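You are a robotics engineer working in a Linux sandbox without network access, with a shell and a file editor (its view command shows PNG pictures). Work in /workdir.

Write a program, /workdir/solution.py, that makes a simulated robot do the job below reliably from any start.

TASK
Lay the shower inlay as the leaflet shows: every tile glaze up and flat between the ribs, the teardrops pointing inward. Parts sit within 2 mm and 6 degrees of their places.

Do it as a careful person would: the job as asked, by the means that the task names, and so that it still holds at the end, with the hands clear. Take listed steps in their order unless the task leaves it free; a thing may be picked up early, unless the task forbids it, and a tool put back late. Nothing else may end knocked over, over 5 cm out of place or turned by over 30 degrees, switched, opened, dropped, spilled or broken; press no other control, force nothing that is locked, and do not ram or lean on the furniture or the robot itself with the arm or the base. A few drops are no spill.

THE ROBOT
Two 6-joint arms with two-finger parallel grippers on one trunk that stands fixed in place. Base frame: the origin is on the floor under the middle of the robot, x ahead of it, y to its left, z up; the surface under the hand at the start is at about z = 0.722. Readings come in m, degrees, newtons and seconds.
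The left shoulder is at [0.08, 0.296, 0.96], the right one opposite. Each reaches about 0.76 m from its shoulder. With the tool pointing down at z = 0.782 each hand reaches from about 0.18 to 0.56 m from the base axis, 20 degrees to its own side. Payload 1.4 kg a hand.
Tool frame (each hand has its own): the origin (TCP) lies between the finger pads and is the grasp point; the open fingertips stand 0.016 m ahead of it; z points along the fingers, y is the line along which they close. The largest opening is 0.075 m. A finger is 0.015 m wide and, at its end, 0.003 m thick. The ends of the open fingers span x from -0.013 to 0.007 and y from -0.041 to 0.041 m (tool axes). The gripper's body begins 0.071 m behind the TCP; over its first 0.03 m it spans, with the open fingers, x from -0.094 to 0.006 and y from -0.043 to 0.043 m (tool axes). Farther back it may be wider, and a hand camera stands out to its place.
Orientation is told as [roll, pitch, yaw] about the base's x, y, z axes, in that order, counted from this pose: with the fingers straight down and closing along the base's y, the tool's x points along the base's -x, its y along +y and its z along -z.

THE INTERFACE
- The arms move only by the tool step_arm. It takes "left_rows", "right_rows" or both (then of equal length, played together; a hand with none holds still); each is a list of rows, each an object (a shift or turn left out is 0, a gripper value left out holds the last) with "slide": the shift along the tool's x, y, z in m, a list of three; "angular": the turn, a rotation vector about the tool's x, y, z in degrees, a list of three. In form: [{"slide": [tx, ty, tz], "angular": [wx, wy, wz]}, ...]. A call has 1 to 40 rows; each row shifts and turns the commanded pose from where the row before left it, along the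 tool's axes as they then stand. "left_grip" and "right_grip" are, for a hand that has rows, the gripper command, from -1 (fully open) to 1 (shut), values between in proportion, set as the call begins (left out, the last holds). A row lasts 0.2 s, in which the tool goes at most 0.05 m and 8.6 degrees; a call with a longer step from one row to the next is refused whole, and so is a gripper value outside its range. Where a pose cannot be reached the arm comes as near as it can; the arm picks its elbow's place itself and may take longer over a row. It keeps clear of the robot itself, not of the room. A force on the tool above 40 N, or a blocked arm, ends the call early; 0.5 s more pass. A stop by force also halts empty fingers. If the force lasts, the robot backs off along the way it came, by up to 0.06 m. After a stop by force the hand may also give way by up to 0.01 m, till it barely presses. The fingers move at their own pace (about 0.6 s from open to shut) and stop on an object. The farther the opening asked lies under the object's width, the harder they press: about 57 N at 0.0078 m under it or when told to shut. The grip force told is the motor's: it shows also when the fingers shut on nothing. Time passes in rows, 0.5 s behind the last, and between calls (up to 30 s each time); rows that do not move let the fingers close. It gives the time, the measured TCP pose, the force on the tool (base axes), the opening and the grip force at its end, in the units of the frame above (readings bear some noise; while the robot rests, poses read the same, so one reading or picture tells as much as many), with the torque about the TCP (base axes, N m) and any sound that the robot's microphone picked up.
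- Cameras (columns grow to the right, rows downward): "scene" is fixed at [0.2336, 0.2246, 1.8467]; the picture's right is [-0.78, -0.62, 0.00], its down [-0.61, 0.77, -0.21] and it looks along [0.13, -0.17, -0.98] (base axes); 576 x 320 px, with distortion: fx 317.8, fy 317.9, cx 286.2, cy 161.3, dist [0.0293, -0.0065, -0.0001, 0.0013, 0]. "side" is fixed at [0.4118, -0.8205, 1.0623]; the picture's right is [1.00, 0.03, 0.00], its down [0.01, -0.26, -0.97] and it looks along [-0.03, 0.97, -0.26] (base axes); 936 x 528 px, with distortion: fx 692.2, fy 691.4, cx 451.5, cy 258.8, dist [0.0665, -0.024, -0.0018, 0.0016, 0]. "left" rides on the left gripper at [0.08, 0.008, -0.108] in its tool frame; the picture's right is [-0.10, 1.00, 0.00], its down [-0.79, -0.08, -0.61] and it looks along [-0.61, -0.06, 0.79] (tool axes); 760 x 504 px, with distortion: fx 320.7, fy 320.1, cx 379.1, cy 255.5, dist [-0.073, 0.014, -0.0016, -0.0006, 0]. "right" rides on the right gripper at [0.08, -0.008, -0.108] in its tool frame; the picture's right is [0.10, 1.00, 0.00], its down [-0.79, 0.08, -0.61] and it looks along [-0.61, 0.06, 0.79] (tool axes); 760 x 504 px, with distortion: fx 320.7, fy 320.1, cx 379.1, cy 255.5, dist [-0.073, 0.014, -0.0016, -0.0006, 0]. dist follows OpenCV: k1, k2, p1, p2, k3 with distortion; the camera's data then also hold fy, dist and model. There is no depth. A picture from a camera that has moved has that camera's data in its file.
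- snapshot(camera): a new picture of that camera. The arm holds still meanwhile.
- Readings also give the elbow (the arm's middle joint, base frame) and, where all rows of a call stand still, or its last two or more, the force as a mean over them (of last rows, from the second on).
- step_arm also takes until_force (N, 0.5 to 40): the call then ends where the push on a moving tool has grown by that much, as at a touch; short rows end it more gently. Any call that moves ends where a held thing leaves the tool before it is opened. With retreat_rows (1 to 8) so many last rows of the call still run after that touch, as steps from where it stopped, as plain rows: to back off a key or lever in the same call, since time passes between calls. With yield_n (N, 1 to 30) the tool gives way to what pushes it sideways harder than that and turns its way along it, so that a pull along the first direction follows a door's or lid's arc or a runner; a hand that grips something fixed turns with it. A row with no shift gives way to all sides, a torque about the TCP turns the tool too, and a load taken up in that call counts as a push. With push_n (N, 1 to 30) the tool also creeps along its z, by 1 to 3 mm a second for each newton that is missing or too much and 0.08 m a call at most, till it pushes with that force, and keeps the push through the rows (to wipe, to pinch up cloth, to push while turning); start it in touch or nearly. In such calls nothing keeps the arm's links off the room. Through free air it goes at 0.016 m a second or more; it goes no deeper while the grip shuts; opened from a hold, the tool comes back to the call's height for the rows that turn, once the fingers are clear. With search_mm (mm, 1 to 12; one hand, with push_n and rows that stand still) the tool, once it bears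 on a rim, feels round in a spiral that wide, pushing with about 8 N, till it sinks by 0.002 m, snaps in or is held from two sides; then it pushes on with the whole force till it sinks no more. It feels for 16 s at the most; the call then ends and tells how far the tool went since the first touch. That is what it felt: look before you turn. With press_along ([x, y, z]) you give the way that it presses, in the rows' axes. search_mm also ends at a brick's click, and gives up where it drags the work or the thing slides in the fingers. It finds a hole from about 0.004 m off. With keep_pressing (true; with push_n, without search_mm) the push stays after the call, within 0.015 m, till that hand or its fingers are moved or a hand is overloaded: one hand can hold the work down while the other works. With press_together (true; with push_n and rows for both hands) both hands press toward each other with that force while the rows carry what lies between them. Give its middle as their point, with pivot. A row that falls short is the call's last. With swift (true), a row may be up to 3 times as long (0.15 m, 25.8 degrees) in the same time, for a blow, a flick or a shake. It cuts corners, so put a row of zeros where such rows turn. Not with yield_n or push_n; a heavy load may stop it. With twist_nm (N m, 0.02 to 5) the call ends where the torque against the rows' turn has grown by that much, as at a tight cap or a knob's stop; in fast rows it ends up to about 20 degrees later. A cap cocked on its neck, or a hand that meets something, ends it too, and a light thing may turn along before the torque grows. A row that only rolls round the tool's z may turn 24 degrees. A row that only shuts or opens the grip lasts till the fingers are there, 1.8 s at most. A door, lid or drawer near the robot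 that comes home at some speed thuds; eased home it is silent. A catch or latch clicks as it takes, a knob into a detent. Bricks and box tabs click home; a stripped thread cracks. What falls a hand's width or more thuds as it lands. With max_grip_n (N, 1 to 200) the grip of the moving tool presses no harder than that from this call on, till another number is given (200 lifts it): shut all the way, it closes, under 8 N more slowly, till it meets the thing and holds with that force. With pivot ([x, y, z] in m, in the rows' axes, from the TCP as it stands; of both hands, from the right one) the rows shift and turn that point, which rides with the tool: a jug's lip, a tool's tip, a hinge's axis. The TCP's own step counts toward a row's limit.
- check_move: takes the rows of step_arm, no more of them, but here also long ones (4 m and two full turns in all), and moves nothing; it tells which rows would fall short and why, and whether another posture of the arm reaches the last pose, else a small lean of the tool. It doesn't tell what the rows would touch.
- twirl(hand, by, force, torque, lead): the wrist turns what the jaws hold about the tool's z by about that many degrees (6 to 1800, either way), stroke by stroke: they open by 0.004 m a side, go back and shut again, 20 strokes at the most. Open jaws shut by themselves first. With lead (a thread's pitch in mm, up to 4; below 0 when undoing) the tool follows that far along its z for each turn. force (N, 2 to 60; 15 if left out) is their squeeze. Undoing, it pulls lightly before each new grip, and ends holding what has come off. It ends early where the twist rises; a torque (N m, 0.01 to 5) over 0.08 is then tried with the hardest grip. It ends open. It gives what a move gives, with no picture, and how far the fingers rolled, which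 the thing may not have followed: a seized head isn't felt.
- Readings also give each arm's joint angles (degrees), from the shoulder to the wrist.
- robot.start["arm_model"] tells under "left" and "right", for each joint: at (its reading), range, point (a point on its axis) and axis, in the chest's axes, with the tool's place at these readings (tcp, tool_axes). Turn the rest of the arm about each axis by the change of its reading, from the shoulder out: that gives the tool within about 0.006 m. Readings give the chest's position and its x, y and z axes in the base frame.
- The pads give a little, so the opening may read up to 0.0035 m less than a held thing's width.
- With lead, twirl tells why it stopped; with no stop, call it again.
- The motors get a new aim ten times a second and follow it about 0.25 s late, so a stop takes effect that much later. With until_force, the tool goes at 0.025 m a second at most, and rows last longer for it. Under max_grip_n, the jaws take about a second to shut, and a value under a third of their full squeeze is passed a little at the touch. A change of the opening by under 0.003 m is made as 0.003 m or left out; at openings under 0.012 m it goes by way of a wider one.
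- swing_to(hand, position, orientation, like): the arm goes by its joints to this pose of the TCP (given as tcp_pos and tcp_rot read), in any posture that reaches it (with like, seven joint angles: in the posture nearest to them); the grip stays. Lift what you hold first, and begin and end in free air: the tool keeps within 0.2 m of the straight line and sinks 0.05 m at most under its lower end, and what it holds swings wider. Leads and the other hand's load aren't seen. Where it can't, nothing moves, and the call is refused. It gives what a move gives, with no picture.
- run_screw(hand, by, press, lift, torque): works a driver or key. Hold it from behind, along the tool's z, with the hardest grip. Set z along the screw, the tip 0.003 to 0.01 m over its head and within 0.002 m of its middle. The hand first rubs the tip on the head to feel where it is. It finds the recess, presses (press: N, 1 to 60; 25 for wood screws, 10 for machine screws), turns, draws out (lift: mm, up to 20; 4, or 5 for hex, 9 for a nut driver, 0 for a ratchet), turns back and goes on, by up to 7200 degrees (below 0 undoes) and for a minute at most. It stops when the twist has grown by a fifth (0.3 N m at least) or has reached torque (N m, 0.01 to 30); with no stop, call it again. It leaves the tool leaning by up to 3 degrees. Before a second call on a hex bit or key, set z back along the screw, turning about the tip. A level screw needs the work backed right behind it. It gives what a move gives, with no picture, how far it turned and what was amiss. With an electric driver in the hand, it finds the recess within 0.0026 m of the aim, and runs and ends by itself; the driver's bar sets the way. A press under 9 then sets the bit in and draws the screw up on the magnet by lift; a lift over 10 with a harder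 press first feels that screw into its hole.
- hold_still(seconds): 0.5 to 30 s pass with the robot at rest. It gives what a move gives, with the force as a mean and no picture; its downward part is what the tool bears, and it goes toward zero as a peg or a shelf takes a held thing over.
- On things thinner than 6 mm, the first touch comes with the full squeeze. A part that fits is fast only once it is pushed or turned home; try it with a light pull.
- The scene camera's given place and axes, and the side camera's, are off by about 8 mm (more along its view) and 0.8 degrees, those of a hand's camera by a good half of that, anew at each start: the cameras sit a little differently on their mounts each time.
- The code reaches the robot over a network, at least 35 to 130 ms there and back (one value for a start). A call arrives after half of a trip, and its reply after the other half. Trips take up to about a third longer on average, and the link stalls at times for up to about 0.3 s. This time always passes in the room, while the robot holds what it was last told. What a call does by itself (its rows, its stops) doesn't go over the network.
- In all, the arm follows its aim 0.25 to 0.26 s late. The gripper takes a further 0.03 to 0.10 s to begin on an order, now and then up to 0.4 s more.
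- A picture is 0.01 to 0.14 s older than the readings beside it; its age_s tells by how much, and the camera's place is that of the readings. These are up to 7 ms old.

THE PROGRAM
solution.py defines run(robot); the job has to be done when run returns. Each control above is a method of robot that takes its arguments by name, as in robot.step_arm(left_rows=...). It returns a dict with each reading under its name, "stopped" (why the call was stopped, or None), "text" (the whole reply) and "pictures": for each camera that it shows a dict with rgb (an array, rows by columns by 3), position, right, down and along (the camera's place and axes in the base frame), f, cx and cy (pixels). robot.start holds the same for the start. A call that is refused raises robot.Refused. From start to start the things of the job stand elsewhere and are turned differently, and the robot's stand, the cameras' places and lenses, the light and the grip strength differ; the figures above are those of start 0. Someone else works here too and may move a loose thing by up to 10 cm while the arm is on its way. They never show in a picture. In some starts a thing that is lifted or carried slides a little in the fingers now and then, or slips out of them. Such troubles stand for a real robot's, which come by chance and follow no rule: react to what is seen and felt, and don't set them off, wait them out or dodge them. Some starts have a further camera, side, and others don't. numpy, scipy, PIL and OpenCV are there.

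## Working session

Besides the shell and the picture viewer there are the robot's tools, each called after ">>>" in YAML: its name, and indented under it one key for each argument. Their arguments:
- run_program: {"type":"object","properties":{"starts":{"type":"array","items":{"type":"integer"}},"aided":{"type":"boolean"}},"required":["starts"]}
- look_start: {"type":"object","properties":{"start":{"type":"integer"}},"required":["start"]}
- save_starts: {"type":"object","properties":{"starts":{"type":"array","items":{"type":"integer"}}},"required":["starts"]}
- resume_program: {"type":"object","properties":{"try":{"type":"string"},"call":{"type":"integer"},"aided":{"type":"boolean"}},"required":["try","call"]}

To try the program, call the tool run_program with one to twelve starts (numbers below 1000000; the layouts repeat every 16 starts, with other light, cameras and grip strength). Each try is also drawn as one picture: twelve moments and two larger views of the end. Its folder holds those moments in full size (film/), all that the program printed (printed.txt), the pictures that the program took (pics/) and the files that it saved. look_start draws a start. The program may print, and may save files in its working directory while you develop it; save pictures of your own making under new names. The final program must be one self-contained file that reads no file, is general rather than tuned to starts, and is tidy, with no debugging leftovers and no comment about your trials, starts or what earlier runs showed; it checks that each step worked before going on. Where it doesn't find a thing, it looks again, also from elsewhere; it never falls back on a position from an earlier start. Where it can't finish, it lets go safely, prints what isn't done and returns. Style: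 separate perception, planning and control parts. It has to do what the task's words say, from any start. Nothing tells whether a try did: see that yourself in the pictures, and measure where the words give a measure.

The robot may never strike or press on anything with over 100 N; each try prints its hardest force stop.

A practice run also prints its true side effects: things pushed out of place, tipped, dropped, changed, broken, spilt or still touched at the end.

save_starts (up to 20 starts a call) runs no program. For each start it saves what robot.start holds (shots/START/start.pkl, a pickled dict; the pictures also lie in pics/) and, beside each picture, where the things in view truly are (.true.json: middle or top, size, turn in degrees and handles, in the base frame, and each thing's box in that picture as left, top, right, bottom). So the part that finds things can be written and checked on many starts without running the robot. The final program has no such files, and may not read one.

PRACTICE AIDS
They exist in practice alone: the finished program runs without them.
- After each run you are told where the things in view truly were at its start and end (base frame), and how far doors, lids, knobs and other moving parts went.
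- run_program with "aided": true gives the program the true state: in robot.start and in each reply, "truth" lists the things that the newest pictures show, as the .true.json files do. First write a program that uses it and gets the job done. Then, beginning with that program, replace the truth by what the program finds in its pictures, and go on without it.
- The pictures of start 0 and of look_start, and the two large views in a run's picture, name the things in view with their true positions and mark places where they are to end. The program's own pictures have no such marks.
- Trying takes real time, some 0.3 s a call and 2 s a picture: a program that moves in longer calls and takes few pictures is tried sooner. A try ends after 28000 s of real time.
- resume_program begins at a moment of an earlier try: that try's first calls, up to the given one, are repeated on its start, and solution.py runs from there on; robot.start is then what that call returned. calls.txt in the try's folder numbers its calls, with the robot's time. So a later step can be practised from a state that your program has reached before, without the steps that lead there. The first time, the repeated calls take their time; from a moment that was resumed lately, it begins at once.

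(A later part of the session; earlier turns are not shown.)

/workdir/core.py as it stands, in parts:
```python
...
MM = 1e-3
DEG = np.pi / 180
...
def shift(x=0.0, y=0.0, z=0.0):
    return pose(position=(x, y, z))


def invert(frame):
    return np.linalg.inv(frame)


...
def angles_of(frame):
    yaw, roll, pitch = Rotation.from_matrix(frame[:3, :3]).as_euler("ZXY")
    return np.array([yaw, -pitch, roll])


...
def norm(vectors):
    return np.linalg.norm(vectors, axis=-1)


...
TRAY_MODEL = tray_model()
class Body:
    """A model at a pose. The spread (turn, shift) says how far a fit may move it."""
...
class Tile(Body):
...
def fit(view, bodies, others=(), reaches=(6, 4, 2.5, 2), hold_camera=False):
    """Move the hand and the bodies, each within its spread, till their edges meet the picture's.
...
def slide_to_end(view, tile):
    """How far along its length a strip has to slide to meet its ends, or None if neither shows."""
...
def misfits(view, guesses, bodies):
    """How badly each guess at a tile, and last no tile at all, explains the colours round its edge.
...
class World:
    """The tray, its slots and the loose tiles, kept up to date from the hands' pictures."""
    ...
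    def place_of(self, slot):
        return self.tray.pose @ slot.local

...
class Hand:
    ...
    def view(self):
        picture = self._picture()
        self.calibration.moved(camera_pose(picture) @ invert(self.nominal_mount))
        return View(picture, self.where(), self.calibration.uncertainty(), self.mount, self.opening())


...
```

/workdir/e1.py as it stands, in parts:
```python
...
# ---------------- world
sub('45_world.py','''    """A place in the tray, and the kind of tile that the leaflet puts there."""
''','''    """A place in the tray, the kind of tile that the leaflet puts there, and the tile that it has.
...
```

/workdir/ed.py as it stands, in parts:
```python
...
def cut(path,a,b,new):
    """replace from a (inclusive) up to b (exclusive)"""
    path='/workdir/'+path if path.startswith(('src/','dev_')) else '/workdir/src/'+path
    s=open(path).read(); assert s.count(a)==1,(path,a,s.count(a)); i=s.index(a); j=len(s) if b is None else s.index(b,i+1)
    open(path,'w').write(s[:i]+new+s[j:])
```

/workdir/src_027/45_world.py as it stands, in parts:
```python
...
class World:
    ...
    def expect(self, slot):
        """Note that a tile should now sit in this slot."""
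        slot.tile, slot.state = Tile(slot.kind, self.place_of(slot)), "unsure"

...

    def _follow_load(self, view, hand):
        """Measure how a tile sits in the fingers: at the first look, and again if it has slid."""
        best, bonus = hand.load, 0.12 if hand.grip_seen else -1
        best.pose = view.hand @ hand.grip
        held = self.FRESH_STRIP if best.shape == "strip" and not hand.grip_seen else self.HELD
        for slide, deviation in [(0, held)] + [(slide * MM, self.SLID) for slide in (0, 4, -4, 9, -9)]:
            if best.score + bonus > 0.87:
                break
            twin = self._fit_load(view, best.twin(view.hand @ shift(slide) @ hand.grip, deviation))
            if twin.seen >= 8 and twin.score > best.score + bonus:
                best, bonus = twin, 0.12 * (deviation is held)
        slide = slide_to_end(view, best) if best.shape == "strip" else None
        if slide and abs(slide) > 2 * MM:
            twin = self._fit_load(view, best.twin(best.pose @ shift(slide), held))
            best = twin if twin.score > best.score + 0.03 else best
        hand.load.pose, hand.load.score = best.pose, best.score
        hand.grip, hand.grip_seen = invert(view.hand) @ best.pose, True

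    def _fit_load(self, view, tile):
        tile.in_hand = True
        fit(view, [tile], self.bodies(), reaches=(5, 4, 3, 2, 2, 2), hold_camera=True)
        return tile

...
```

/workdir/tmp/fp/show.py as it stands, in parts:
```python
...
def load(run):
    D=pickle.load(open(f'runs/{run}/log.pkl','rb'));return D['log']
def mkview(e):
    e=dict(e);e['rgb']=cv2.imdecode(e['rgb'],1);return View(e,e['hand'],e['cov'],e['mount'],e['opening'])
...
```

```bash
cd /workdir && awk '/#163 /,/#171 /' runs/028_start54/log.txt | cut -c1-190; echo; awk '/#38 /,/#45 /' runs/028_start50/log.txt | cut -c1-190; echo; awk '/#280 /,/#318 /' runs/028_start54/log.txt | cut -c1-170
```

```text
  #163 r sure11 s2 d[ 0.02 -0.16  0.1  -0.39  0.05 -0.41] z58.6 e31
CHECK white tile at (-57, 28) mm in the tray 8 filled 163 1 seated  +0.62/1.03 [1.] [0.18]
PLAN take white left 2.84 [674.66 391.42 722.  ] [ 9.31 -0.    0.  ] grasp [-0. 35.  0.] [0. 0. 5.] 67.0 white tile at (57, -28) mm in the tray 0.0s t 568.5
  #164 l sure10 s0 d[-0.01 -0.03 -0.01 -0.58  0.32  0.67] z47.7 e19 loose 11 missing 
  #165 l sure10 s1 d[-0.03 -0.06 -0.06 -0.27 -0.12  0.78] z17.3 e17
    adjust [ -0.34  -0.13  -0.19  -3.1   -2.18 -12.33] lag [ 5.89  3.1  -0.44] F [-1.5 -0.5 -0.8]
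  #166 l sure10 s0 d[ 0.02 -0.04  0.02 -0.01 -0.09  0.45] z4.2 e21
    adjust [-0.16  0.29 -0.07 -1.87 -0.4   0.58] lag [ 4.47  3.19 -3.34] F [-2.7 -0.3 -0.6]
  #167 l sure10 s1 d[-0.    0.08  0.01 -0.57 -0.33 -0.3 ] z1.2 e23
    adjust [-0.2   0.01 -0.09  0.91 -0.16  3.82] lag [ 4.51  2.37 -2.59] F [ 3.7  1.2 -1.2]
  #168 l sure10 s0 d[ 0.02  0.07 -0.02 -0.57  0.06 -0.45] z5.2 e21
  took 53.0 26.1 grip [-6.4   0.   -6.57] [ -0.   -35.37  -0.  ]
TROUBLE the tray is not where it was
TRAYMOVE [-15.69 -51.94   0.39] [-12.73  -0.06   0.24]
  #169 l sure11 s5 d[-0.06 -0.07 -0.15 -1.12  0.09 -0.05] z43.1 e39 load 0.94/76 g[-5.12  0.02 -6.37][ -0.09 -34.73   0.07] w53.0
    adjust [ 0.   -0.    0.16 -3.45 -2.29 -8.07] lag [ 3.95  2.72 -3.63] F [-0.2 -0.2 -0.5]
  #170 l sure11 s1 d[ 0.03 -0.03  0.03 -0.56  0.21 -0.04] z34.1 e40 load 1.00/67 g[-5.12  0.02 -6.37][ -0.09 -34.73   0.07] w53.0
  steer True z 14.0 err [ 0.43  0.63 -0.46] [-0.21  0.76  0.48]
    adjust [-0.   -0.    0.15 -0.03 -0.53 -7.16] lag [ 3.34  2.36 -3.67] F [-1.7  2.2  0. ]
  #171 l sure11 s2 d[ 0.   -0.06 -0.07 -0.8  -0.51 -0.01] z26.8 e40 load 0.97/63 g[-5.12  0.02 -6.37][ -0.09 -34.73   0.07] w53.0

  #38 r sure10 s3 d[ 0.17  0.34 -0.02 -2.1   0.34 -0.01] z6.5 e18
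    adjust [ 0.22 -0.46  0.09  2.38  2.07  1.04] lag [ 1.18 -1.21  0.88] F [-5.8 -1.6  1.3]
  #39 r sure10 s1 d[ 0.08  0.2   0.09 -1.31  0.44  0.52] z10.2 e20
    adjust [ 0.04  0.92  0.05 -3.54  0.02 -2.74] lag [-0.01 -1.8  -1.06] F [-3.8 -0.9  1.3]
  #40 r sure10 s1 d[ 0.14  0.31  0.06 -1.78  1.2   0.19] z4.9 e19
    adjust [-0.18 -0.4  -0.16  2.11 -1.23  2.61] lag [ 0.94 -0.38 -0.74] F [-5.3 -0.8  0.8]
  #41 r sure10 s0 d[ 0.19 -0.05  0.1  -0.75  1.14  1.44] z9.2 e19
    adjust [-0.13  0.34 -0.09 -1.22 -1.08 -1.15] lag [-3.07 -1.08 -3.74] F [5.1 1.6 0. ]
  #42 r sure10 s19 d[ 0.21 -0.31  0.04  1.15  1.95  3.38] z6.2 e16
  took 13.3 45.3 grip [ 50.13   0.   -11.71] [ 0.    0.19 -0.09]
TROUBLE the tray is not where it was
TRAYMOVE [-39.02  24.77   0.64] [-6.41  0.01  0.16]
  #43 r sure11 s12 d[-0.16 -0.07 -0.37  1.25 -1.75  0.12] z50.3 e57 load 0.96/119 g[49.57 -0.37 -8.89][-0.52 -0.23 -0.05] w13.3
    adjust [  0.54  -0.3    0.67  -0.19   3.01 -11.48] lag [-1.78 -0.22 -0.98] F [-0.6 -0.6 -1.7]
  #44 r sure11 s2 d[ 0.09  0.12 -0.14 -0.32  0.44  0.65] z40.0 e58 load 0.83/115 g[49.57 -0.37 -8.89][-0.52 -0.23 -0.05] w13.3
  steer True z 13.0 err [0.04 0.93 1.81] [-0.24 -0.27  0.04]
    adjust [ -0.    -0.     0.17   0.27   0.02 -10.74] lag [-1.55 -0.13 -1.24] F [-0.8  0.3 -0.5]
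  #45 r sure11 s1 d[ 0.1   0.09 -0.02 -1.08  0.74  0.52] z28.9 e58 load 0.94/115 g[49.57 -0.37 -8.89][-0.52 -0.23 -0.05] w13.3

  #280 l sure11 s5 d[-0.06 -0.03  0.08 -1.16  0.39  0.5 ] z42.5 e63 load 0.89/28 g[-3.52  0.   -6.26][ -0.02 -27.72   0.02] w19.5
    adjust [-1.5   2.35  0.05 -3.02 -1.03 -8.46] lag [ 4.76  1.65 -2.82] F [ 0.2 -0.3  0.3]
  #281 l sure11 s5 d[-0.08 -0.02 -0.27 -1.26 -1.45 -0.14] z33.2 e61 load 0.50/29 g[-3.52  0.   -6.26][ -0.02 -27.72   0.02] w19.5
  steer True z 14.0 err [ 0.03 -0.59 -0.36] [-0.16  0.55  0.12]
    adjust [-0.    0.    0.11 -0.23  0.34 -7.26] lag [ 5.33  0.9  -2.15] F [ 0.8 -0.2 -0.6]
  #282 l sure11 s1 d[-0.05 -0.06 -0.08 -0.48 -0.16  0.32] z26.8 e62 load 0.80/28 g[-12.97   0.05  -6.9 ][ -0.04 -35.     0.03] w19.5
    adjust [ 3.2  -5.43  0.17  4.68  3.91  4.43] lag [ 1.21  0.24 -5.38] F [-1.   1.6 -0.7]
  #283 l sure11 s4 d[-0.14  0.09 -0.14 -1.5  -0.68  0.1 ] z28.2 e67 load 0.91/40 g[-13.74  -0.08  -6.91][ -0.1  -34.98   0.04] w19.5
    adjust [ 0.64 -1.65 -0.17  5.16  0.79  3.51] lag [-3.26 -0.16 -6.83] F [-2.9 -1.2 -0.3]
  #284 l sure11 s4 d[-0.01  0.01 -0.07 -1.17 -0.32  0.23] z30.2 e68 load 0.74/40 g[-15.97  -0.18  -7.03][ -0.13 -35.27   0.05] w19.5
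    adjust [ 0.38 -1.33  0.21  6.19  1.3   2.96] lag [-8.61 -1.09 -8.85] F [-4.4 -0.3 -0.5]
  #285 l sure11 s5 d[-0.08  0.07 -0.18 -1.47 -0.66  0.03] z30.9 e67 load 0.86/36 g[-16.42  -0.21  -7.06][ -0.14 -35.4    0.05] w19.5
    adjust [ 0.04 -1.41  0.35  6.26  2.29  2.6 ] lag [-13.49  -2.41 -10.67] F [-6.4 -0.7  0.6]
  #286 l sure11 s8 d[-0.08  0.1  -0.26 -1.27 -1.16  0.18] z31.8 e68 load 0.88/37 g[-16.75  -0.16  -6.5 ][ -0.16 -30.35   0.05] w19.5
  steer False z 6.0 err [-6.59  1.31 -1.37] [-0.78  3.66  0.3 ]
TROUBLE the tile did not come to its place
  #287 l sure11 s3 d[ 0.02 -0.21 -0.12 -0.57 -1.02  0.76] z49.3 e59 load 0.92/42 g[-4.66 -0.16 -6.56][ -0.17 -34.82   0.04] w19.5
    adjust [  1.63  -2.96  -0.12 -14.74  -7.9  -14.09] lag [ 5.4   2.7  -4.32] F [ 1.5 -1.6 -1.3]
  #288 l sure11 s3 d[ 0.   -0.    0.21 -0.36  1.01 -0.12] z32.2 e68 load 0.80/28 g[-15.24  -0.21  -6.94][ -0.17 -38.66   0.02] w19.5
    adjust [ 2.32 -3.99 -0.4   5.57  0.22  8.65] lag [ 4.29  2.73 -5.44] F [ 1.  -0.2 -0.5]
  #289 l sure11 s3 d[-0.01 -0.1   0.05 -0.71  0.86  0.66] z40.6 e71 load 0.90/36 g[-4.72 -0.21 -6.58][ -0.18 -36.16   0.04] w19.5
    adjust [-1.12  2.   -0.34 -4.27 -3.56 -5.81] lag [ 5.78  2.   -3.53] F [-2.1  1.2  0.8]
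  #290 l sure11 s3 d[ 0.05 -0.16 -0.11 -0.72 -0.57  0.76] z36.8 e69 load 1.00/28 g[-2.75 -0.21 -6.8 ][ -0.19 -36.12   0.05] w19.5
    adjust [-0.   -0.    0.07 -3.12  0.26  0.  ] lag [ 4.81  2.39 -4.34] F [ 1.2 -1.4 -1.3]
  #291 l sure11 s3 d[-0.12  0.    0.01  0.08  0.91 -0.14] z35.3 e70 load 0.82/28 g[-2.41 -0.21 -6.64][ -0.18 -34.64   0.05] w19.5
  steer True z 14.0 err [0.57 1.31 2.13] [-0.1   1.67  0.45]
    adjust [-1.18  1.14  0.08  0.27 -0.86 -9.57] lag [ 5.32  2.4  -2.58] F [0.4 0.  1.2]
  #292 l sure11 s5 d[-0.09 -0.13 -0.26 -0.8  -1.43  0.91] z28.4 e70 load 0.78/28 g[ 5.93 -0.21 -6.78][ -0.18 -35.57   0.04] w19.5
    adjust [ 0.    0.    0.28 -5.51 -1.39 -7.5 ] lag [8.87 2.26 0.37] F [0.  0.9 2.3]
  #293 l sure11 s5 d[-0.04 -0.22  0.18  0.09  1.03  0.9 ] z24.2 e71 load 0.71/26 g[-4.37 -0.21 -7.05][ -0.19 -37.38   0.05] w19.8
    adjust [ 1.23 -0.57 -0.2   2.22  1.87  2.37] lag [ 6.92  0.65 -1.57] F [-1.6  1.6  0.5]
  #294 l sure11 s1 d[-0.03 -0.15  0.06 -0.19  0.16  0.57] z24.2 e70 load 0.72/28 g[-4.37 -0.21 -7.05][ -0.19 -37.38   0.05] w19.8
    adjust [ 0.47 -0.62 -0.25  2.02  1.16  2.31] lag [ 6.33  1.32 -3.12] F [ 0.7 -0.8  0. ]
  #295 l sure11 s2 d[-0.06 -0.01 -0.09 -0.42 -0.42  0.19] z24.5 e71 load 0.66/28 g[-4.37 -0.21 -7.05][ -0.19 -37.38   0.05] w19.8
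    adjust [-0.   -0.    0.07  0.74  0.08  2.06] lag [ 5.28  1.06 -4.88] F [-0.6  0.2 -0.3]
  #296 l sure11 s1 d[-0.02  0.01  0.01 -0.5   0.44  0.19] z24.5 e71 load 0.67/28 g[-4.37 -0.21 -7.05][ -0.19 -37.38   0.05] w19.8
    adjust [-0.    0.    0.08  1.01  0.01  2.06] lag [ 4.93  1.16 -4.94] F [-0.4 -0.5 -0.2]
  #297 l sure11 s1 d[-0.04 -0.05 -0.1  -0.6  -0.12  0.2 ] z26.4 e70 load 0.76/28 g[ 5.66 -0.21 -6.8 ][ -0.2  -35.57   0.06] w19.8
    adjust [-0.62  0.46  0.11 -5.64 -3.63 -5.48] lag [ 7.84  3.27 -1.67] F [ 1.  -0.1 -0.6]
  #298 l sure11 s7 d[-0.01 -0.21  0.04 -0.21  0.56  0.84] z24.6 e71 load 0.70/26 g[-4.42 -0.21 -7.06][ -0.21 -37.56   0.06] w19.8
    adjust [ 0.1  -1.    0.05  3.18  0.94  1.96] lag [ 5.59  2.79 -3.51] F [ 0.1 -0.6 -0.7]
  #299 l sure11 s3 d[-0.07  0.02 -0.1  -0.66 -0.32  0.07] z24.6 e71 load 0.67/28 g[-4.42 -0.21 -7.06][ -0.21 -37.56   0.06] w19.8
    adjust [-0.    0.   -0.15  2.55  0.82  2.05] lag [ 5.79  2.35 -2.95] F [-0.8 -0.5  0.5]
  #300 l sure11 s4 d[-0.05 -0.13 -0.24 -0.65 -0.92  0.37] z27.1 e71 load 0.76/28 g[-11.89  -0.24  -7.49][ -0.23 -41.64   0.07] w19.8
    adjust [ 2.44 -3.63 -0.05  3.76  4.24  4.55] lag [ 4.19  0.89 -5.27] F [ 2.2 -1.  -0.8]
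  #301 l sure11 s2 d[-0.07 -0.09  0.16 -0.46  0.78  0.61] z29.9 e74 load 0.85/34 g[-2.49 -0.24 -7.26][ -0.23 -38.85   0.09] w19.8
  steer False z 6.0 err [5.06 0.88 4.43] [ 0.28  2.22 -0.1 ]
TROUBLE the tile did not come to its place
  #302 l sure11 s4 d[-0.05 -0.07 -0.27 -0.71 -1.29  0.39] z43.3 e71 load 0.98/28 g[-3.35 -0.24 -7.54][ -0.25 -42.19   0.09] w19.8
    adjust [ 1.   -2.56  0.24 -4.82 -0.43 -8.6 ] lag [ 4.62  2.01 -4.5 ] F [ 1.1  0.  -1.5]
  #303 l sure11 s3 d[-0.11 -0.04  0.05 -0.32  1.23  0.34] z31.1 e76 load 0.89/28 g[-2.63 -0.24 -7.3 ][ -0.26 -39.66   0.11] w19.8
    adjust [-0.45  1.6  -0.21  0.56 -2.21  0.08] lag [ 6.17  1.24 -2.2 ] F [-1.8  1.7 -0.7]
  #304 l sure11 s1 d[-0.09 -0.07 -0.14 -0.56 -0.49  0.57] z33.5 e74 load 1.00/15 g[-2.63 -0.24 -7.3 ][ -0.26 -39.66   0.11] w19.8
    adjust [-0.    0.   -0.02 -0.99  0.94 -0.  ] lag [ 5.18  2.24 -3.91] F [-1.8  1.7  0. ]
  #305 l sure11 s1 d[-0.06 -0.1  -0.13 -0.72 -0.76  0.42] z31.7 e74 load 0.86/28 g[-0.98 -0.24 -7.56][ -0.25 -39.71   0.11] w19.8
  steer True z 14.0 err [ 0.54  0.23 -1.08] [0.02 0.54 0.26]
    adjust [ 0.    0.   -0.02 -0.24 -0.33 -6.58] lag [ 4.65  1.43 -2.44] F [-0.2  0.4  0. ]
  #306 l sure11 s3 d[-0.02 -0.19  0.11 -0.12  0.44  0.68] z26.7 e74 load 0.82/27 g[ 5.28 -0.24 -7.85][ -0.26 -39.4    0.12] w19.8
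    adjust [ 0.   -0.   -0.03 -3.97 -2.52 -5.46] lag [ 8.36  3.58 -0.  ] F [0.1 0.4 4. ]
  #307 l sure11 s4 d[-0.05 -0.17  0.04 -0.27  0.54  1.22] z24.4 e75 load 0.62/15 g[ 5.16 -0.24 -7.85][ -0.26 -39.37   0.12] w19.5
    adjust [-0.96  1.27 -0.18 -3.5  -2.6  -3.06] lag [11.62  5.72  2.53] F [-0.9  0.6  5.2]
  #308 l sure11 s9 d[ 0.06 -0.22  0.05 -0.34  0.34  1.24] z24.3 e75 load 0.60/26 g[ 5.16 -0.24 -7.85][ -0.26 -39.37   0.12] w19.5
  steer False z 6.0 err [4.48 0.48 3.32] [0.29 1.63 0.11]
TROUBLE the tile did not come to its place
  #309 l sure11 s10 d[-0.12 -0.32  0.06 -0.31 -0.95  2.1 ] z14.3 e99 load 1.00/26 g[-4.01 -0.24 -7.95][ -0.28 -40.69   0.13] w19.5
    adjust [ 0.    0.   -0.24  0.56  0.11 -3.96] lag [ 5.71  1.82 -2.1 ] F [ 0.1 -1.1  0.2]
  #310 l sure11 s2 d[-0.06 -0.12 -0.05  0.18 -0.69  0.89] z9.7 e99 load 1.00/28 g[-4.01 -0.24 -7.95][ -0.28 -40.69   0.13] w19.5
  steer True z -10.9 err [-0.28 -0.29 -0.47] [-0.08 -1.02  0.37]
  #311 l sure11 s1 d[-0.05  0.03  0.07 -0.54 -0.09  0.76] z40.6 e97 loose 1 missing 
PLAN take black left 1.03 [524.97 253.89 722.  ] [-0.42 -0.    0.  ] grasp [-0. 10.  0.] [-2.5  0.   5. ] 33.8 black tile at (28, 57) mm in the tray 0.0s t 1182.9
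  #312 l sure11 s4 d[-0.06  0.05  0.02 -0.71 -1.04 -0.29] z47.7 e47 loose 1 missing 
  #313 l sure11 s2 d[ 0.08  0.13  0.19  0.14  0.91 -0.04] z15.9 e50
    adjust [ -0.56   0.39  -0.35  -5.77  -2.22 -10.92] lag [ 5.51  2.44 -2.5 ] F [-0.6  0.4  0. ]
  #314 l sure11 s3 d[ 0.04  0.2   0.11 -0.5  -0.23 -0.12] z2.4 e52
    adjust [-0.04 -0.14 -0.08  0.06 -0.88  1.79] lag [ 5.42  2.42 -3.18] F [-2.6  0.2 -0.5]
  #315 l sure11 s3 d[0.02 0.05 0.1  0.34 0.84 0.01] z3.7 e52
    adjust [-0.07 -0.19 -0.05  0.01 -0.82  0.92] lag [ 5.29  3.21 -3.13] F [-0.4  0.3 -0.2]
  #316 l sure11 s3 d[ 0.01  0.09  0.01 -0.48 -0.06 -0.25] z4.5 e53
  took 19.8 15.3 grip [ 2.15  0.   -5.18] [ -0.   -10.01  -0.  ]
  #317 l sure11 s2 d[ 0.03 -0.1   0.12 -0.46  1.3   0.28] z38.7 e31 load 1.00/26 g[ 1.49 -0.   -5.22][  0.01 -10.05  -0.  ] w19.8
    adjust [ 0.    0.    0.02 -4.47 -2.76 -7.09] lag [ 5.93  2.5  -3.2 ] F [ 0.6 -0.5  0.1]
  #318 l sure11 s2 d[-0.05 -0.1  -0.06 -0.16  0.68  0.1 ] z31.3 e33 load 0.95/26 g[ 1.49 -0.   -5.22][  0.01 -10.05  -0.  ] w19.8
```

```bash
cd /workdir && python show.py 028_start54 280,281,282,283,291,292,293,306 z; grep -n 'PLAN' runs/028_start54/log.txt | tail -4 | cut -c1-200
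```

```text
552:PLAN take yellow left 1.31 [477.79 601.24 722.  ] [-9.34 -0.    0.  ] grasp [-0. 10.  0.] [-2.5  0.   5. ] 33.8 yellow tile at (28, 0) mm in the tray 0.1s t 953.5
569:PLAN take black right 2.23 [ 598.45 -230.02  722.  ] [39.56 -0.    0.  ] grasp [-0. 30.  0.] [-0.4  0.   5. ] 33.8 black tile at (-28, 57) mm in the tray 0.0s t 998.9
594:PLAN take black left 2.27 [594.39 543.41 722.  ] [ 6.81 -0.    0.  ] grasp [-0. 30.  0.] [-0.4  0.   5. ] 33.8 black tile at (28, 57) mm in the tray 0.0s t 1036.2
675:PLAN take black left 1.03 [524.97 253.89 722.  ] [-0.42 -0.    0.  ] grasp [-0. 10.  0.] [-2.5  0.   5. ] 33.8 black tile at (28, 57) mm in the tray 0.0s t 1182.9
```

View /workdir/tmp/v.png

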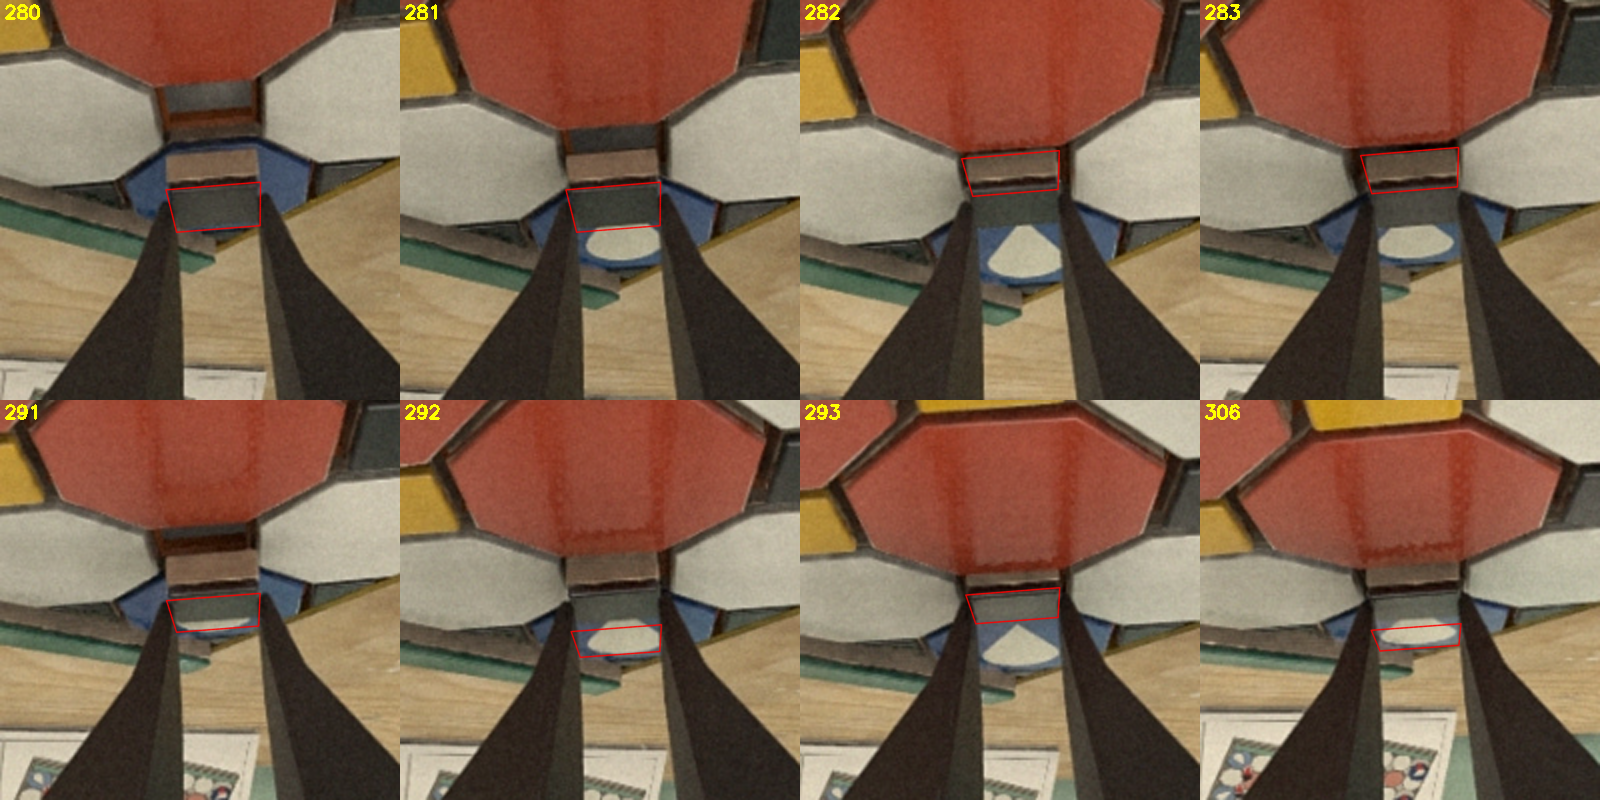

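```bash
cd /workdir && cat > h3.py <<'E'
from show import *
def bodies(e):
    W=World();W.tray=Body(TRAY_MODEL,e['tray'])
    return [W.tray]+[Tile(s.kind,W.place_of(s)) for s,f in zip(W.slots,e['filled']) if f]+[Tile(k,T,fallen=f) for k,T,s,f in e['loose']]
R=[]
for run in sys.argv[1:]:
    L=load(run)
    for n,e in enumerate(L):
        if not e['load'] or e['grip0'] is None: continue
        first=not L[n-1]['load']
        kind,T,sc,f=e['load'];old=e['hand']@e['grip0'];d=invert(old)@T
        if norm(d[:3,3])>2.5*MM:
            v=mkview(e);B=bodies(e)
            a=misfits(v,[Tile(kind,old),Tile(kind,T)],B);b=misfits(v,[Tile(kind,T),Tile(kind,old)],B)
            g=(a[0]-a[1],b[1]-b[0])
            print(run[-7:],n,kind,'first' if first else '     ',(d[:3,3]/MM).round(1),'lean',round(angles_of(invert(T)@e['hand'])[1]/DEG),f'sc{sc:.2f} gain {g[0]:+.2f} {g[1]:+.2f}')
E
python h3.py $(ls runs | grep '^028') 2>&1 | cut -c1-120
```

```text
start50 43 green first [-0.5 -0.4  2.8] lean 0 sc0.96 gain +0.03 +0.05
start51 25 green first [ 0.2 -0.2  3.5] lean -5 sc0.94 gain +0.01 +0.01
start52 12 green first [-0.9  0.3  3.4] lean -10 sc0.91 gain +0.01 +0.02
start52 29 green first [-0.1  0.1  2.7] lean 0 sc0.95 gain -0.01 +0.04
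start53 51 green first [2.3 0.2 3.1] lean 20 sc0.76 gain +0.14 +0.09
start54 37 green first [ 0.  -0.1  2.6] lean 35 sc0.77 gain +0.09 +0.11
start54 38 green       [5.  0.2 2.8] lean 35 sc0.88 gain +0.01 -0.00
start54 70 green first [1.7 0.  2. ] lean 15 sc0.96 gain -0.03 +0.04
start54 282 black       [-8.1  0.  -5. ] lean 35 sc0.80 gain -0.08 -0.71
start54 287 black       [10.5  0.   6.1] lean 35 sc0.92 gain +1.07 +0.24
start54 288 black       [-8.5 -0.1 -6.4] lean 39 sc0.80 gain -0.01 -0.56
start54 289 black       [8.  0.  6.9] lean 36 sc0.90 gain +1.58 +0.32
start54 292 black       [6.9 0.  4.6] lean 36 sc0.78 gain -0.04 +0.33
start54 293 black       [-8.2 -0.  -6.2] lean 37 sc0.71 gain -0.40 -0.17
start54 297 black       [7.8 0.  6.3] lean 36 sc0.76 gain -0.05 +0.26
start54 298 black       [-8.  -0.  -6.1] lean 38 sc0.70 gain -0.23 -0.10
start54 300 black       [-5.7 -0.1 -4.9] lean 42 sc0.76 gain +0.56 -0.22
start54 301 black       [6.9 0.  6.4] lean 39 sc0.85 gain +0.17 +0.22
start54 306 black       [5.  0.  3.8] lean 39 sc0.82 gain +0.25 -0.03
start54 309 black       [-7.  -0.  -5.9] lean 41 sc1.00 gain -0.03 +0.07
start55 41 green       [-3.3  0.1  0.8] lean 2 sc0.93 gain +0.01 +0.01
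start56 17 green first [-0.6 -0.2  4. ] lean 35 sc1.00 gain +0.28 +0.17
start56 48 green first [-1.2 -0.2  3.6] lean 5 sc0.97 gain +0.01 +0.00
start56 89 white first [2.6 0.  1.8] lean -6 sc0.99 gain +0.59 +0.86
start56 115 white first [-0.   2.8  0. ] lean -10 sc0.76 gain +0.48 +0.28
start57 20 green first [-0.7 -0.   3. ] lean -5 sc0.91 gain -0.02 +0.05
start58 13 green first [-0.1  0.1  4.4] lean -5 sc0.93 gain +0.04 +0.04
start59 14 green first [0.6 0.2 3.5] lean 20 sc0.92 gain +0.04 +0.04
start59 28 green first [1.  0.1 2.4] lean 35 sc1.00 gain +0.10 +0.09
start61 42 green first [0.5 0.1 3.2] lean 5 sc0.98 gain +0.07 +0.05
start61 59 green first [ 0.3 -0.2  3.7] lean 15 sc0.85 gain +0.08 +0.06
```

```bash
cd /workdir && PYTHONPATH=. python - <<'E'
from ed import *
cut('45_world.py','    def _follow_load(self, view, hand):','        slide = slide_to_end(view, best)','''    def _follow_load(self, view, hand):
        """Measure how a tile sits in the fingers: at the first look, and again if it has slid.

        The farther it would have slid, the more plainly the picture has to show that.
        """
        best, merit = hand.load, hand.load.score + 0.12 if hand.grip_seen else -1
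        best.pose = known = view.hand @ hand.grip
        held = self.FRESH_STRIP if best.shape == "strip" and not hand.grip_seen else self.HELD
        for slide, deviation in [(0, held)] + [(slide * MM, self.SLID) for slide in (0, 4, -4, 9, -9)]:
            if merit > 0.87:
                break
            twin = self._fit_load(view, best.twin(view.hand @ shift(slide) @ hand.grip, deviation))
            score = twin.score - 0.03 * hand.grip_seen * norm((twin.pose - known)[:3, 3]) / MM
            if twin.seen >= 8 and score > merit:
                best, merit = twin, score + 0.12 * (deviation is held)
''')
E
python build.py; cat > h4.py <<'E'
from show import *
import types
def world(e):
    W=World();W.tray=Body(TRAY_MODEL,e['tray'])
    for s,f in zip(W.slots,e['filled']):
        if f: W.expect(s)
    W.loose=[Tile(k,T,fallen=f) for k,T,s,f in e['loose']];return W
for run in sys.argv[1:]:
    L=load(run);h=None;rows=[]
    for n,e in enumerate(L):
        if not e['load'] or e['grip0'] is None: h=None;continue
        kind,T,sc,f=e['load']
        if h is None:
            h=types.SimpleNamespace(load=Tile(kind,T,fallen=f),grip=invert(e['hand'])@T,grip_seen=True);h.load.in_hand=True;continue
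        old=invert(e['hand'])@T
        if np.abs(old-h.grip).max()<1e-9: continue
        v=mkview(e);W=world(e);h.load.pose=v.hand@h.grip;fit(v,[h.load],W.bodies(),reaches=(2,),hold_camera=True);s0=h.load.score
        W._follow_load(v,h);d=invert(old)@h.grip
        if norm(d[:3,3])>.8*MM: print(run[-7:],n,kind,(d[:3,3]/MM).round(1),(angles_of(d)/DEG).round(1),f'kept {s0:.2f} new {h.load.score:.2f} old {sc:.2f}',(h.grip[:3,3]/MM).round(1))
E
(python h4.py $(ls runs | grep '^028' | head -6) > tmp/a.txt 2>&1 & python h4.py $(ls runs | grep '^028' | tail -6) > tmp/b.txt 2>&1; wait); cat tmp/a.txt tmp/b.txt | cut -c1-130
```

```text
start54 38 green [-5.2 -0.1 -1.8] [-0.  -0.3 -0. ] kept 0.61 new 0.79 old 0.88 [ 68.5   0.  -58.1]
start54 39 green [-5.2 -0.1 -1.8] [-0.  -0.3 -0. ] kept 0.77 new 0.77 old 0.86 [ 68.5   0.  -58.1]
start54 40 green [-5.2 -0.1 -1.8] [-0.  -0.3 -0. ] kept 0.76 new 0.76 old 0.87 [ 68.5   0.  -58.1]
start54 41 green [-5.2 -0.1 -1.8] [-0.  -0.3 -0. ] kept 0.72 new 0.72 old 0.80 [ 68.5   0.  -58.1]
start54 42 green [-5.2 -0.1 -1.8] [-0.  -0.3 -0. ] kept 0.62 new 0.62 old 0.71 [ 68.5   0.  -58.1]
start54 43 green [-5.2 -0.1 -1.8] [-0.  -0.3 -0. ] kept 0.82 new 0.82 old 0.91 [ 68.5   0.  -58.1]
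start54 44 green [-6.8 -0.2 -2.9] [-0.4 -0.2 -0.1] kept 0.51 new 0.83 old 0.88 [ 68.6   0.3 -58.1]
start54 45 green [-6.8 -0.2 -2.9] [-0.4 -0.2 -0.1] kept 0.84 new 0.84 old 0.92 [ 68.6   0.3 -58.1]
start54 46 green [-6.6 -0.3 -3.1] [-0.2 -0.2 -0. ] kept 0.78 new 0.78 old 0.85 [ 68.6   0.3 -58.1]
start54 47 green [-6.8 -0.1 -2.9] [-0.3 -0.2 -0.1] kept 0.45 new 0.85 old 0.59 [ 68.8  -0.  -58.1]
start54 48 green [-7.  -0.2 -2.7] [-0.2 -0.4 -0. ] kept 0.86 new 0.86 old 0.74 [ 68.8  -0.  -58.1]
start54 49 green [-7.4 -0.3 -2.2] [-0.1 -0.7 -0. ] kept 0.86 new 0.86 old 0.87 [ 68.8  -0.  -58.1]
start54 50 green [-9.3 -0.3 -3.1] [ 0.  -0.6 -0.1] kept 0.73 new 0.88 old 0.88 [ 68.2  -0.1 -58.3]
start54 51 green [-9.3 -0.3 -3.1] [ 0.  -0.6 -0.1] kept 0.73 new 0.73 old 0.80 [ 68.2  -0.1 -58.3]
start54 52 green [-9.3 -0.3 -3.1] [ 0.  -0.6 -0.1] kept 0.80 new 0.80 old 0.86 [ 68.2  -0.1 -58.3]
start54 53 green [-9.3 -0.3 -3.1] [ 0.  -0.6 -0.1] kept 0.69 new 0.69 old 0.78 [ 68.2  -0.1 -58.3]
start54 54 green [-7.7 -0.4 -4.4] [-0.1  0.2  0. ] kept 0.68 new 0.68 old 0.82 [ 68.2  -0.1 -58.3]
start54 55 green [-5.8 -0.5 -3.6] [-0.2  0.4  0. ] kept 0.67 new 0.76 old 0.83 [ 67.1  -0.1 -56.5]
start54 56 green [-5.8 -0.5 -3.6] [-0.2  0.4  0. ] kept 0.75 new 0.75 old 0.81 [ 67.1  -0.1 -56.5]
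start54 57 green [-6.6 -0.4 -2.9] [-0.2 -0.2  0. ] kept 0.29 new 0.83 old 0.84 [ 67.1  -0.1 -56.5]
start54 58 green [-6.7 -0.5 -2.9] [-0.2 -0.2 -0. ] kept 0.23 new 0.72 old 0.77 [ 68.6   0.1 -56.5]
start54 59 green [-6.7 -0.5 -2.9] [-0.2 -0.2 -0. ] kept 0.71 new 0.71 old 0.75 [ 68.6   0.1 -56.5]
start54 282 black [ 7.4 -0.   5.9] [ 0.   7.3 -0. ] kept 0.57 new 0.57 old 0.80 [-3.5  0.  -6.3]
start54 283 black [8.  0.1 6.4] [ 0.1  7.3 -0.1] kept 0.54 new 0.54 old 0.91 [-3.5  0.  -6.3]
start54 284 black [9.7 0.2 7.8] [ 0.1  7.6 -0.1] kept 0.50 new 0.50 old 0.74 [-3.5  0.  -6.3]
start54 285 black [10.   0.2  8.1] [ 0.1  7.7 -0.1] kept 0.43 new 0.43 old 0.86 [-3.5  0.  -6.3]
start54 286 black [14.   0.2  8.8] [ 0.1  5.7 -0.1] kept 0.10 new 0.71 old 0.88 [-0.2  0.  -6. ]
start54 288 black [8.4 0.2 7.1] [ 0.1  5.7 -0.1] kept 0.50 new 0.50 old 0.80 [-4.3 -0.  -6.6]
start54 290 black [-1.1  0.2 -0.5] [ 0.1  3.2 -0.1] kept 0.62 new 0.77 old 1.00 [-3.9 -0.  -6.6]
start54 292 black [-6.4  0.1 -4.7] [ 0.1  2.2 -0.1] kept 0.50 new 0.50 old 0.78 [-2.  -0.  -6.9]
start54 293 black [1.8 0.2 1.6] [ 0.1  4.  -0.1] kept 0.50 new 0.50 old 0.71 [-2.  -0.  -6.9]
start54 294 black [1.8 0.2 1.6] [ 0.1  4.  -0.1] kept 0.50 new 0.50 old 0.72 [-2.  -0.  -6.9]
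start54 295 black [1.8 0.2 1.6] [ 0.1  4.  -0.1] kept 0.46 new 0.46 old 0.66 [-2.  -0.  -6.9]
start54 296 black [1.8 0.2 1.6] [ 0.1  4.  -0.1] kept 0.46 new 0.46 old 0.67 [-2.  -0.  -6.9]
start54 297 black [-6.2  0.1 -4.5] [ 0.1  2.2 -0.1] kept 0.39 new 0.39 old 0.76 [-2.  -0.  -6.9]
start54 298 black [1.8 0.2 1.6] [ 0.1  4.2 -0.1] kept 0.50 new 0.50 old 0.70 [-2.  -0.  -6.9]
start54 299 black [2.2 0.2 2. ] [ 0.1  4.2 -0.1] kept 0.36 new 0.50 old 0.67 [-1.5 -0.  -6.9]
start54 300 black [7.4 0.2 7.4] [ 0.1  8.2 -0.1] kept 0.50 new 0.50 old 0.76 [-1.5 -0.  -6.9]
start54 301 black [-1.2  0.2 -0.1] [ 0.1  6.1 -0.1] kept 0.66 new 0.92 old 0.85 [-3.4 -0.  -6.6]
start54 302 black [-1.1  0.2 -0.3] [ 0.1  5.5 -0.1] kept 0.50 new 0.91 old 0.98 [-4.4 -0.  -7. ]
start54 303 black [-1.2  0.2 -0.3] [ 0.1  5.2 -0.1] kept 0.52 new 0.93 old 0.89 [-3.7 -0.  -6.7]
start54 304 black [-1.2  0.2 -0.3] [ 0.1  5.2 -0.1] kept 1.00 new 1.00 old 1.00 [-3.7 -0.  -6.7]
start54 305 black [-2.5  0.2 -0.6] [ 0.1  7.9 -0.1] kept 0.61 new 0.96 old 0.86 [-3.2 -0.  -6.4]
start54 306 black [-7.5  0.2 -4.3] [ 0.1  7.6 -0.1] kept 0.50 new 0.50 old 0.82 [-3.2 -0.  -6.4]
start54 307 black [-4.   0.2 -0.9] [ 0.1 11.  -0.1] kept 0.39 new 0.73 old 0.62 [ 1.5 -0.  -6. ]
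start54 308 black [-3.8  0.2 -0.5] [ 0.1 12.6 -0.1] kept 0.69 new 0.91 old 0.60 [ 1.9 -0.  -5.8]
start54 309 black [3.  0.2 5.5] [ 0.1 14.  -0.1] kept 0.51 new 0.51 old 1.00 [ 1.9 -0.  -5.8]
start54 310 black [-4.9  0.3 -0.6] [ 0.1 18.6 -0.2] kept 0.49 new 0.92 old 1.00 [-8.2  0.1 -5.2]
start55 41 green [ 3.3 -0.1 -0.7] [0.2 1.6 0. ] kept 0.76 new 0.76 old 0.93 [50.8  0.  -7.8]
start55 42 green [ 3.3 -0.1 -0.7] [0.2 1.6 0. ] kept 0.79 new 0.79 old 0.92 [50.8  0.  -7.8]
start55 43 green [ 3.3 -0.1 -0.7] [0.2 1.6 0. ] kept 0.95 new 0.95 old 0.94 [50.8  0.  -7.8]
start55 44 green [ 3.3 -0.1 -0.7] [0.2 1.6 0. ] kept 0.75 new 0.75 old 0.93 [50.8  0.  -7.8]
start55 45 green [ 2.3  0.  -0.7] [0.2 1.6 0. ] kept 0.93 new 0.93 old 0.91 [50.8  0.  -7.8]
start55 46 green [ 2.3  0.  -0.7] [0.2 1.6 0. ] kept 0.92 new 0.92 old 0.92 [50.8  0.  -7.8]
start55 47 green [ 2.3  0.  -0.7] [0.2 1.6 0. ] kept 0.89 new 0.89 old 0.92 [50.8  0.  -7.8]
start55 48 green [ 2.3  0.  -0.7] [0.2 1.6 0. ] kept 0.92 new 0.92 old 0.92 [50.8  0.  -7.8]
start55 49 green [ 2.3  0.  -0.7] [0.2 1.6 0. ] kept 0.92 new 0.92 old 0.91 [50.8  0.  -7.8]
start56 116 white [-0.4  1.3 -1.9] [ 0.1  0.1 -4.7] kept 0.74 new 0.74 old 0.87 [ 7.4  0.  -4.5]
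start58 16 green [-0.9 -0.   0.6] [ 0.3 -2.4  0.1] kept 0.73 new 0.99 old 0.88 [48.  -0.2  0.2]
start58 17 green [-0.9 -0.   0.6] [ 0.3 -2.4  0.1] kept 0.99 new 0.99 old 0.89 [48.  -0.2  0.2]
start58 18 green [-0.9 -0.   0.6] [ 0.3 -2.4  0.1] kept 0.98 new 0.98 old 0.84 [48.  -0.2  0.2]
start59 79 white [-0.5 -1.2 -1.4] [0.  0.1 4.3] kept 0.70 new 0.70 old 0.87 [ 5.6 -0.2 -3.8]
start60 219 black [-0.  -2.  -0.5] [ 0.  -0.  -0.5] kept 0.64 new 1.00 old 1.00 [ 8.7 -0.  -3.1]
start60 220 black [-0.  -2.  -0.5] [ 0.  -0.  -0.5] kept 0.96 new 0.96 old 1.00 [ 8.7 -0.  -3.1]
start60 221 black [-0.  -2.  -0.5] [-0.  -0.  -0.5] kept 0.93 new 0.93 old 1.00 [ 8.7 -0.  -3.1]
start60 222 black [-0.  -0.9 -0.4] [ 0.  -0.  -0.4] kept 0.52 new 1.00 old 0.92 [ 7.5 -0.  -3.3]
```

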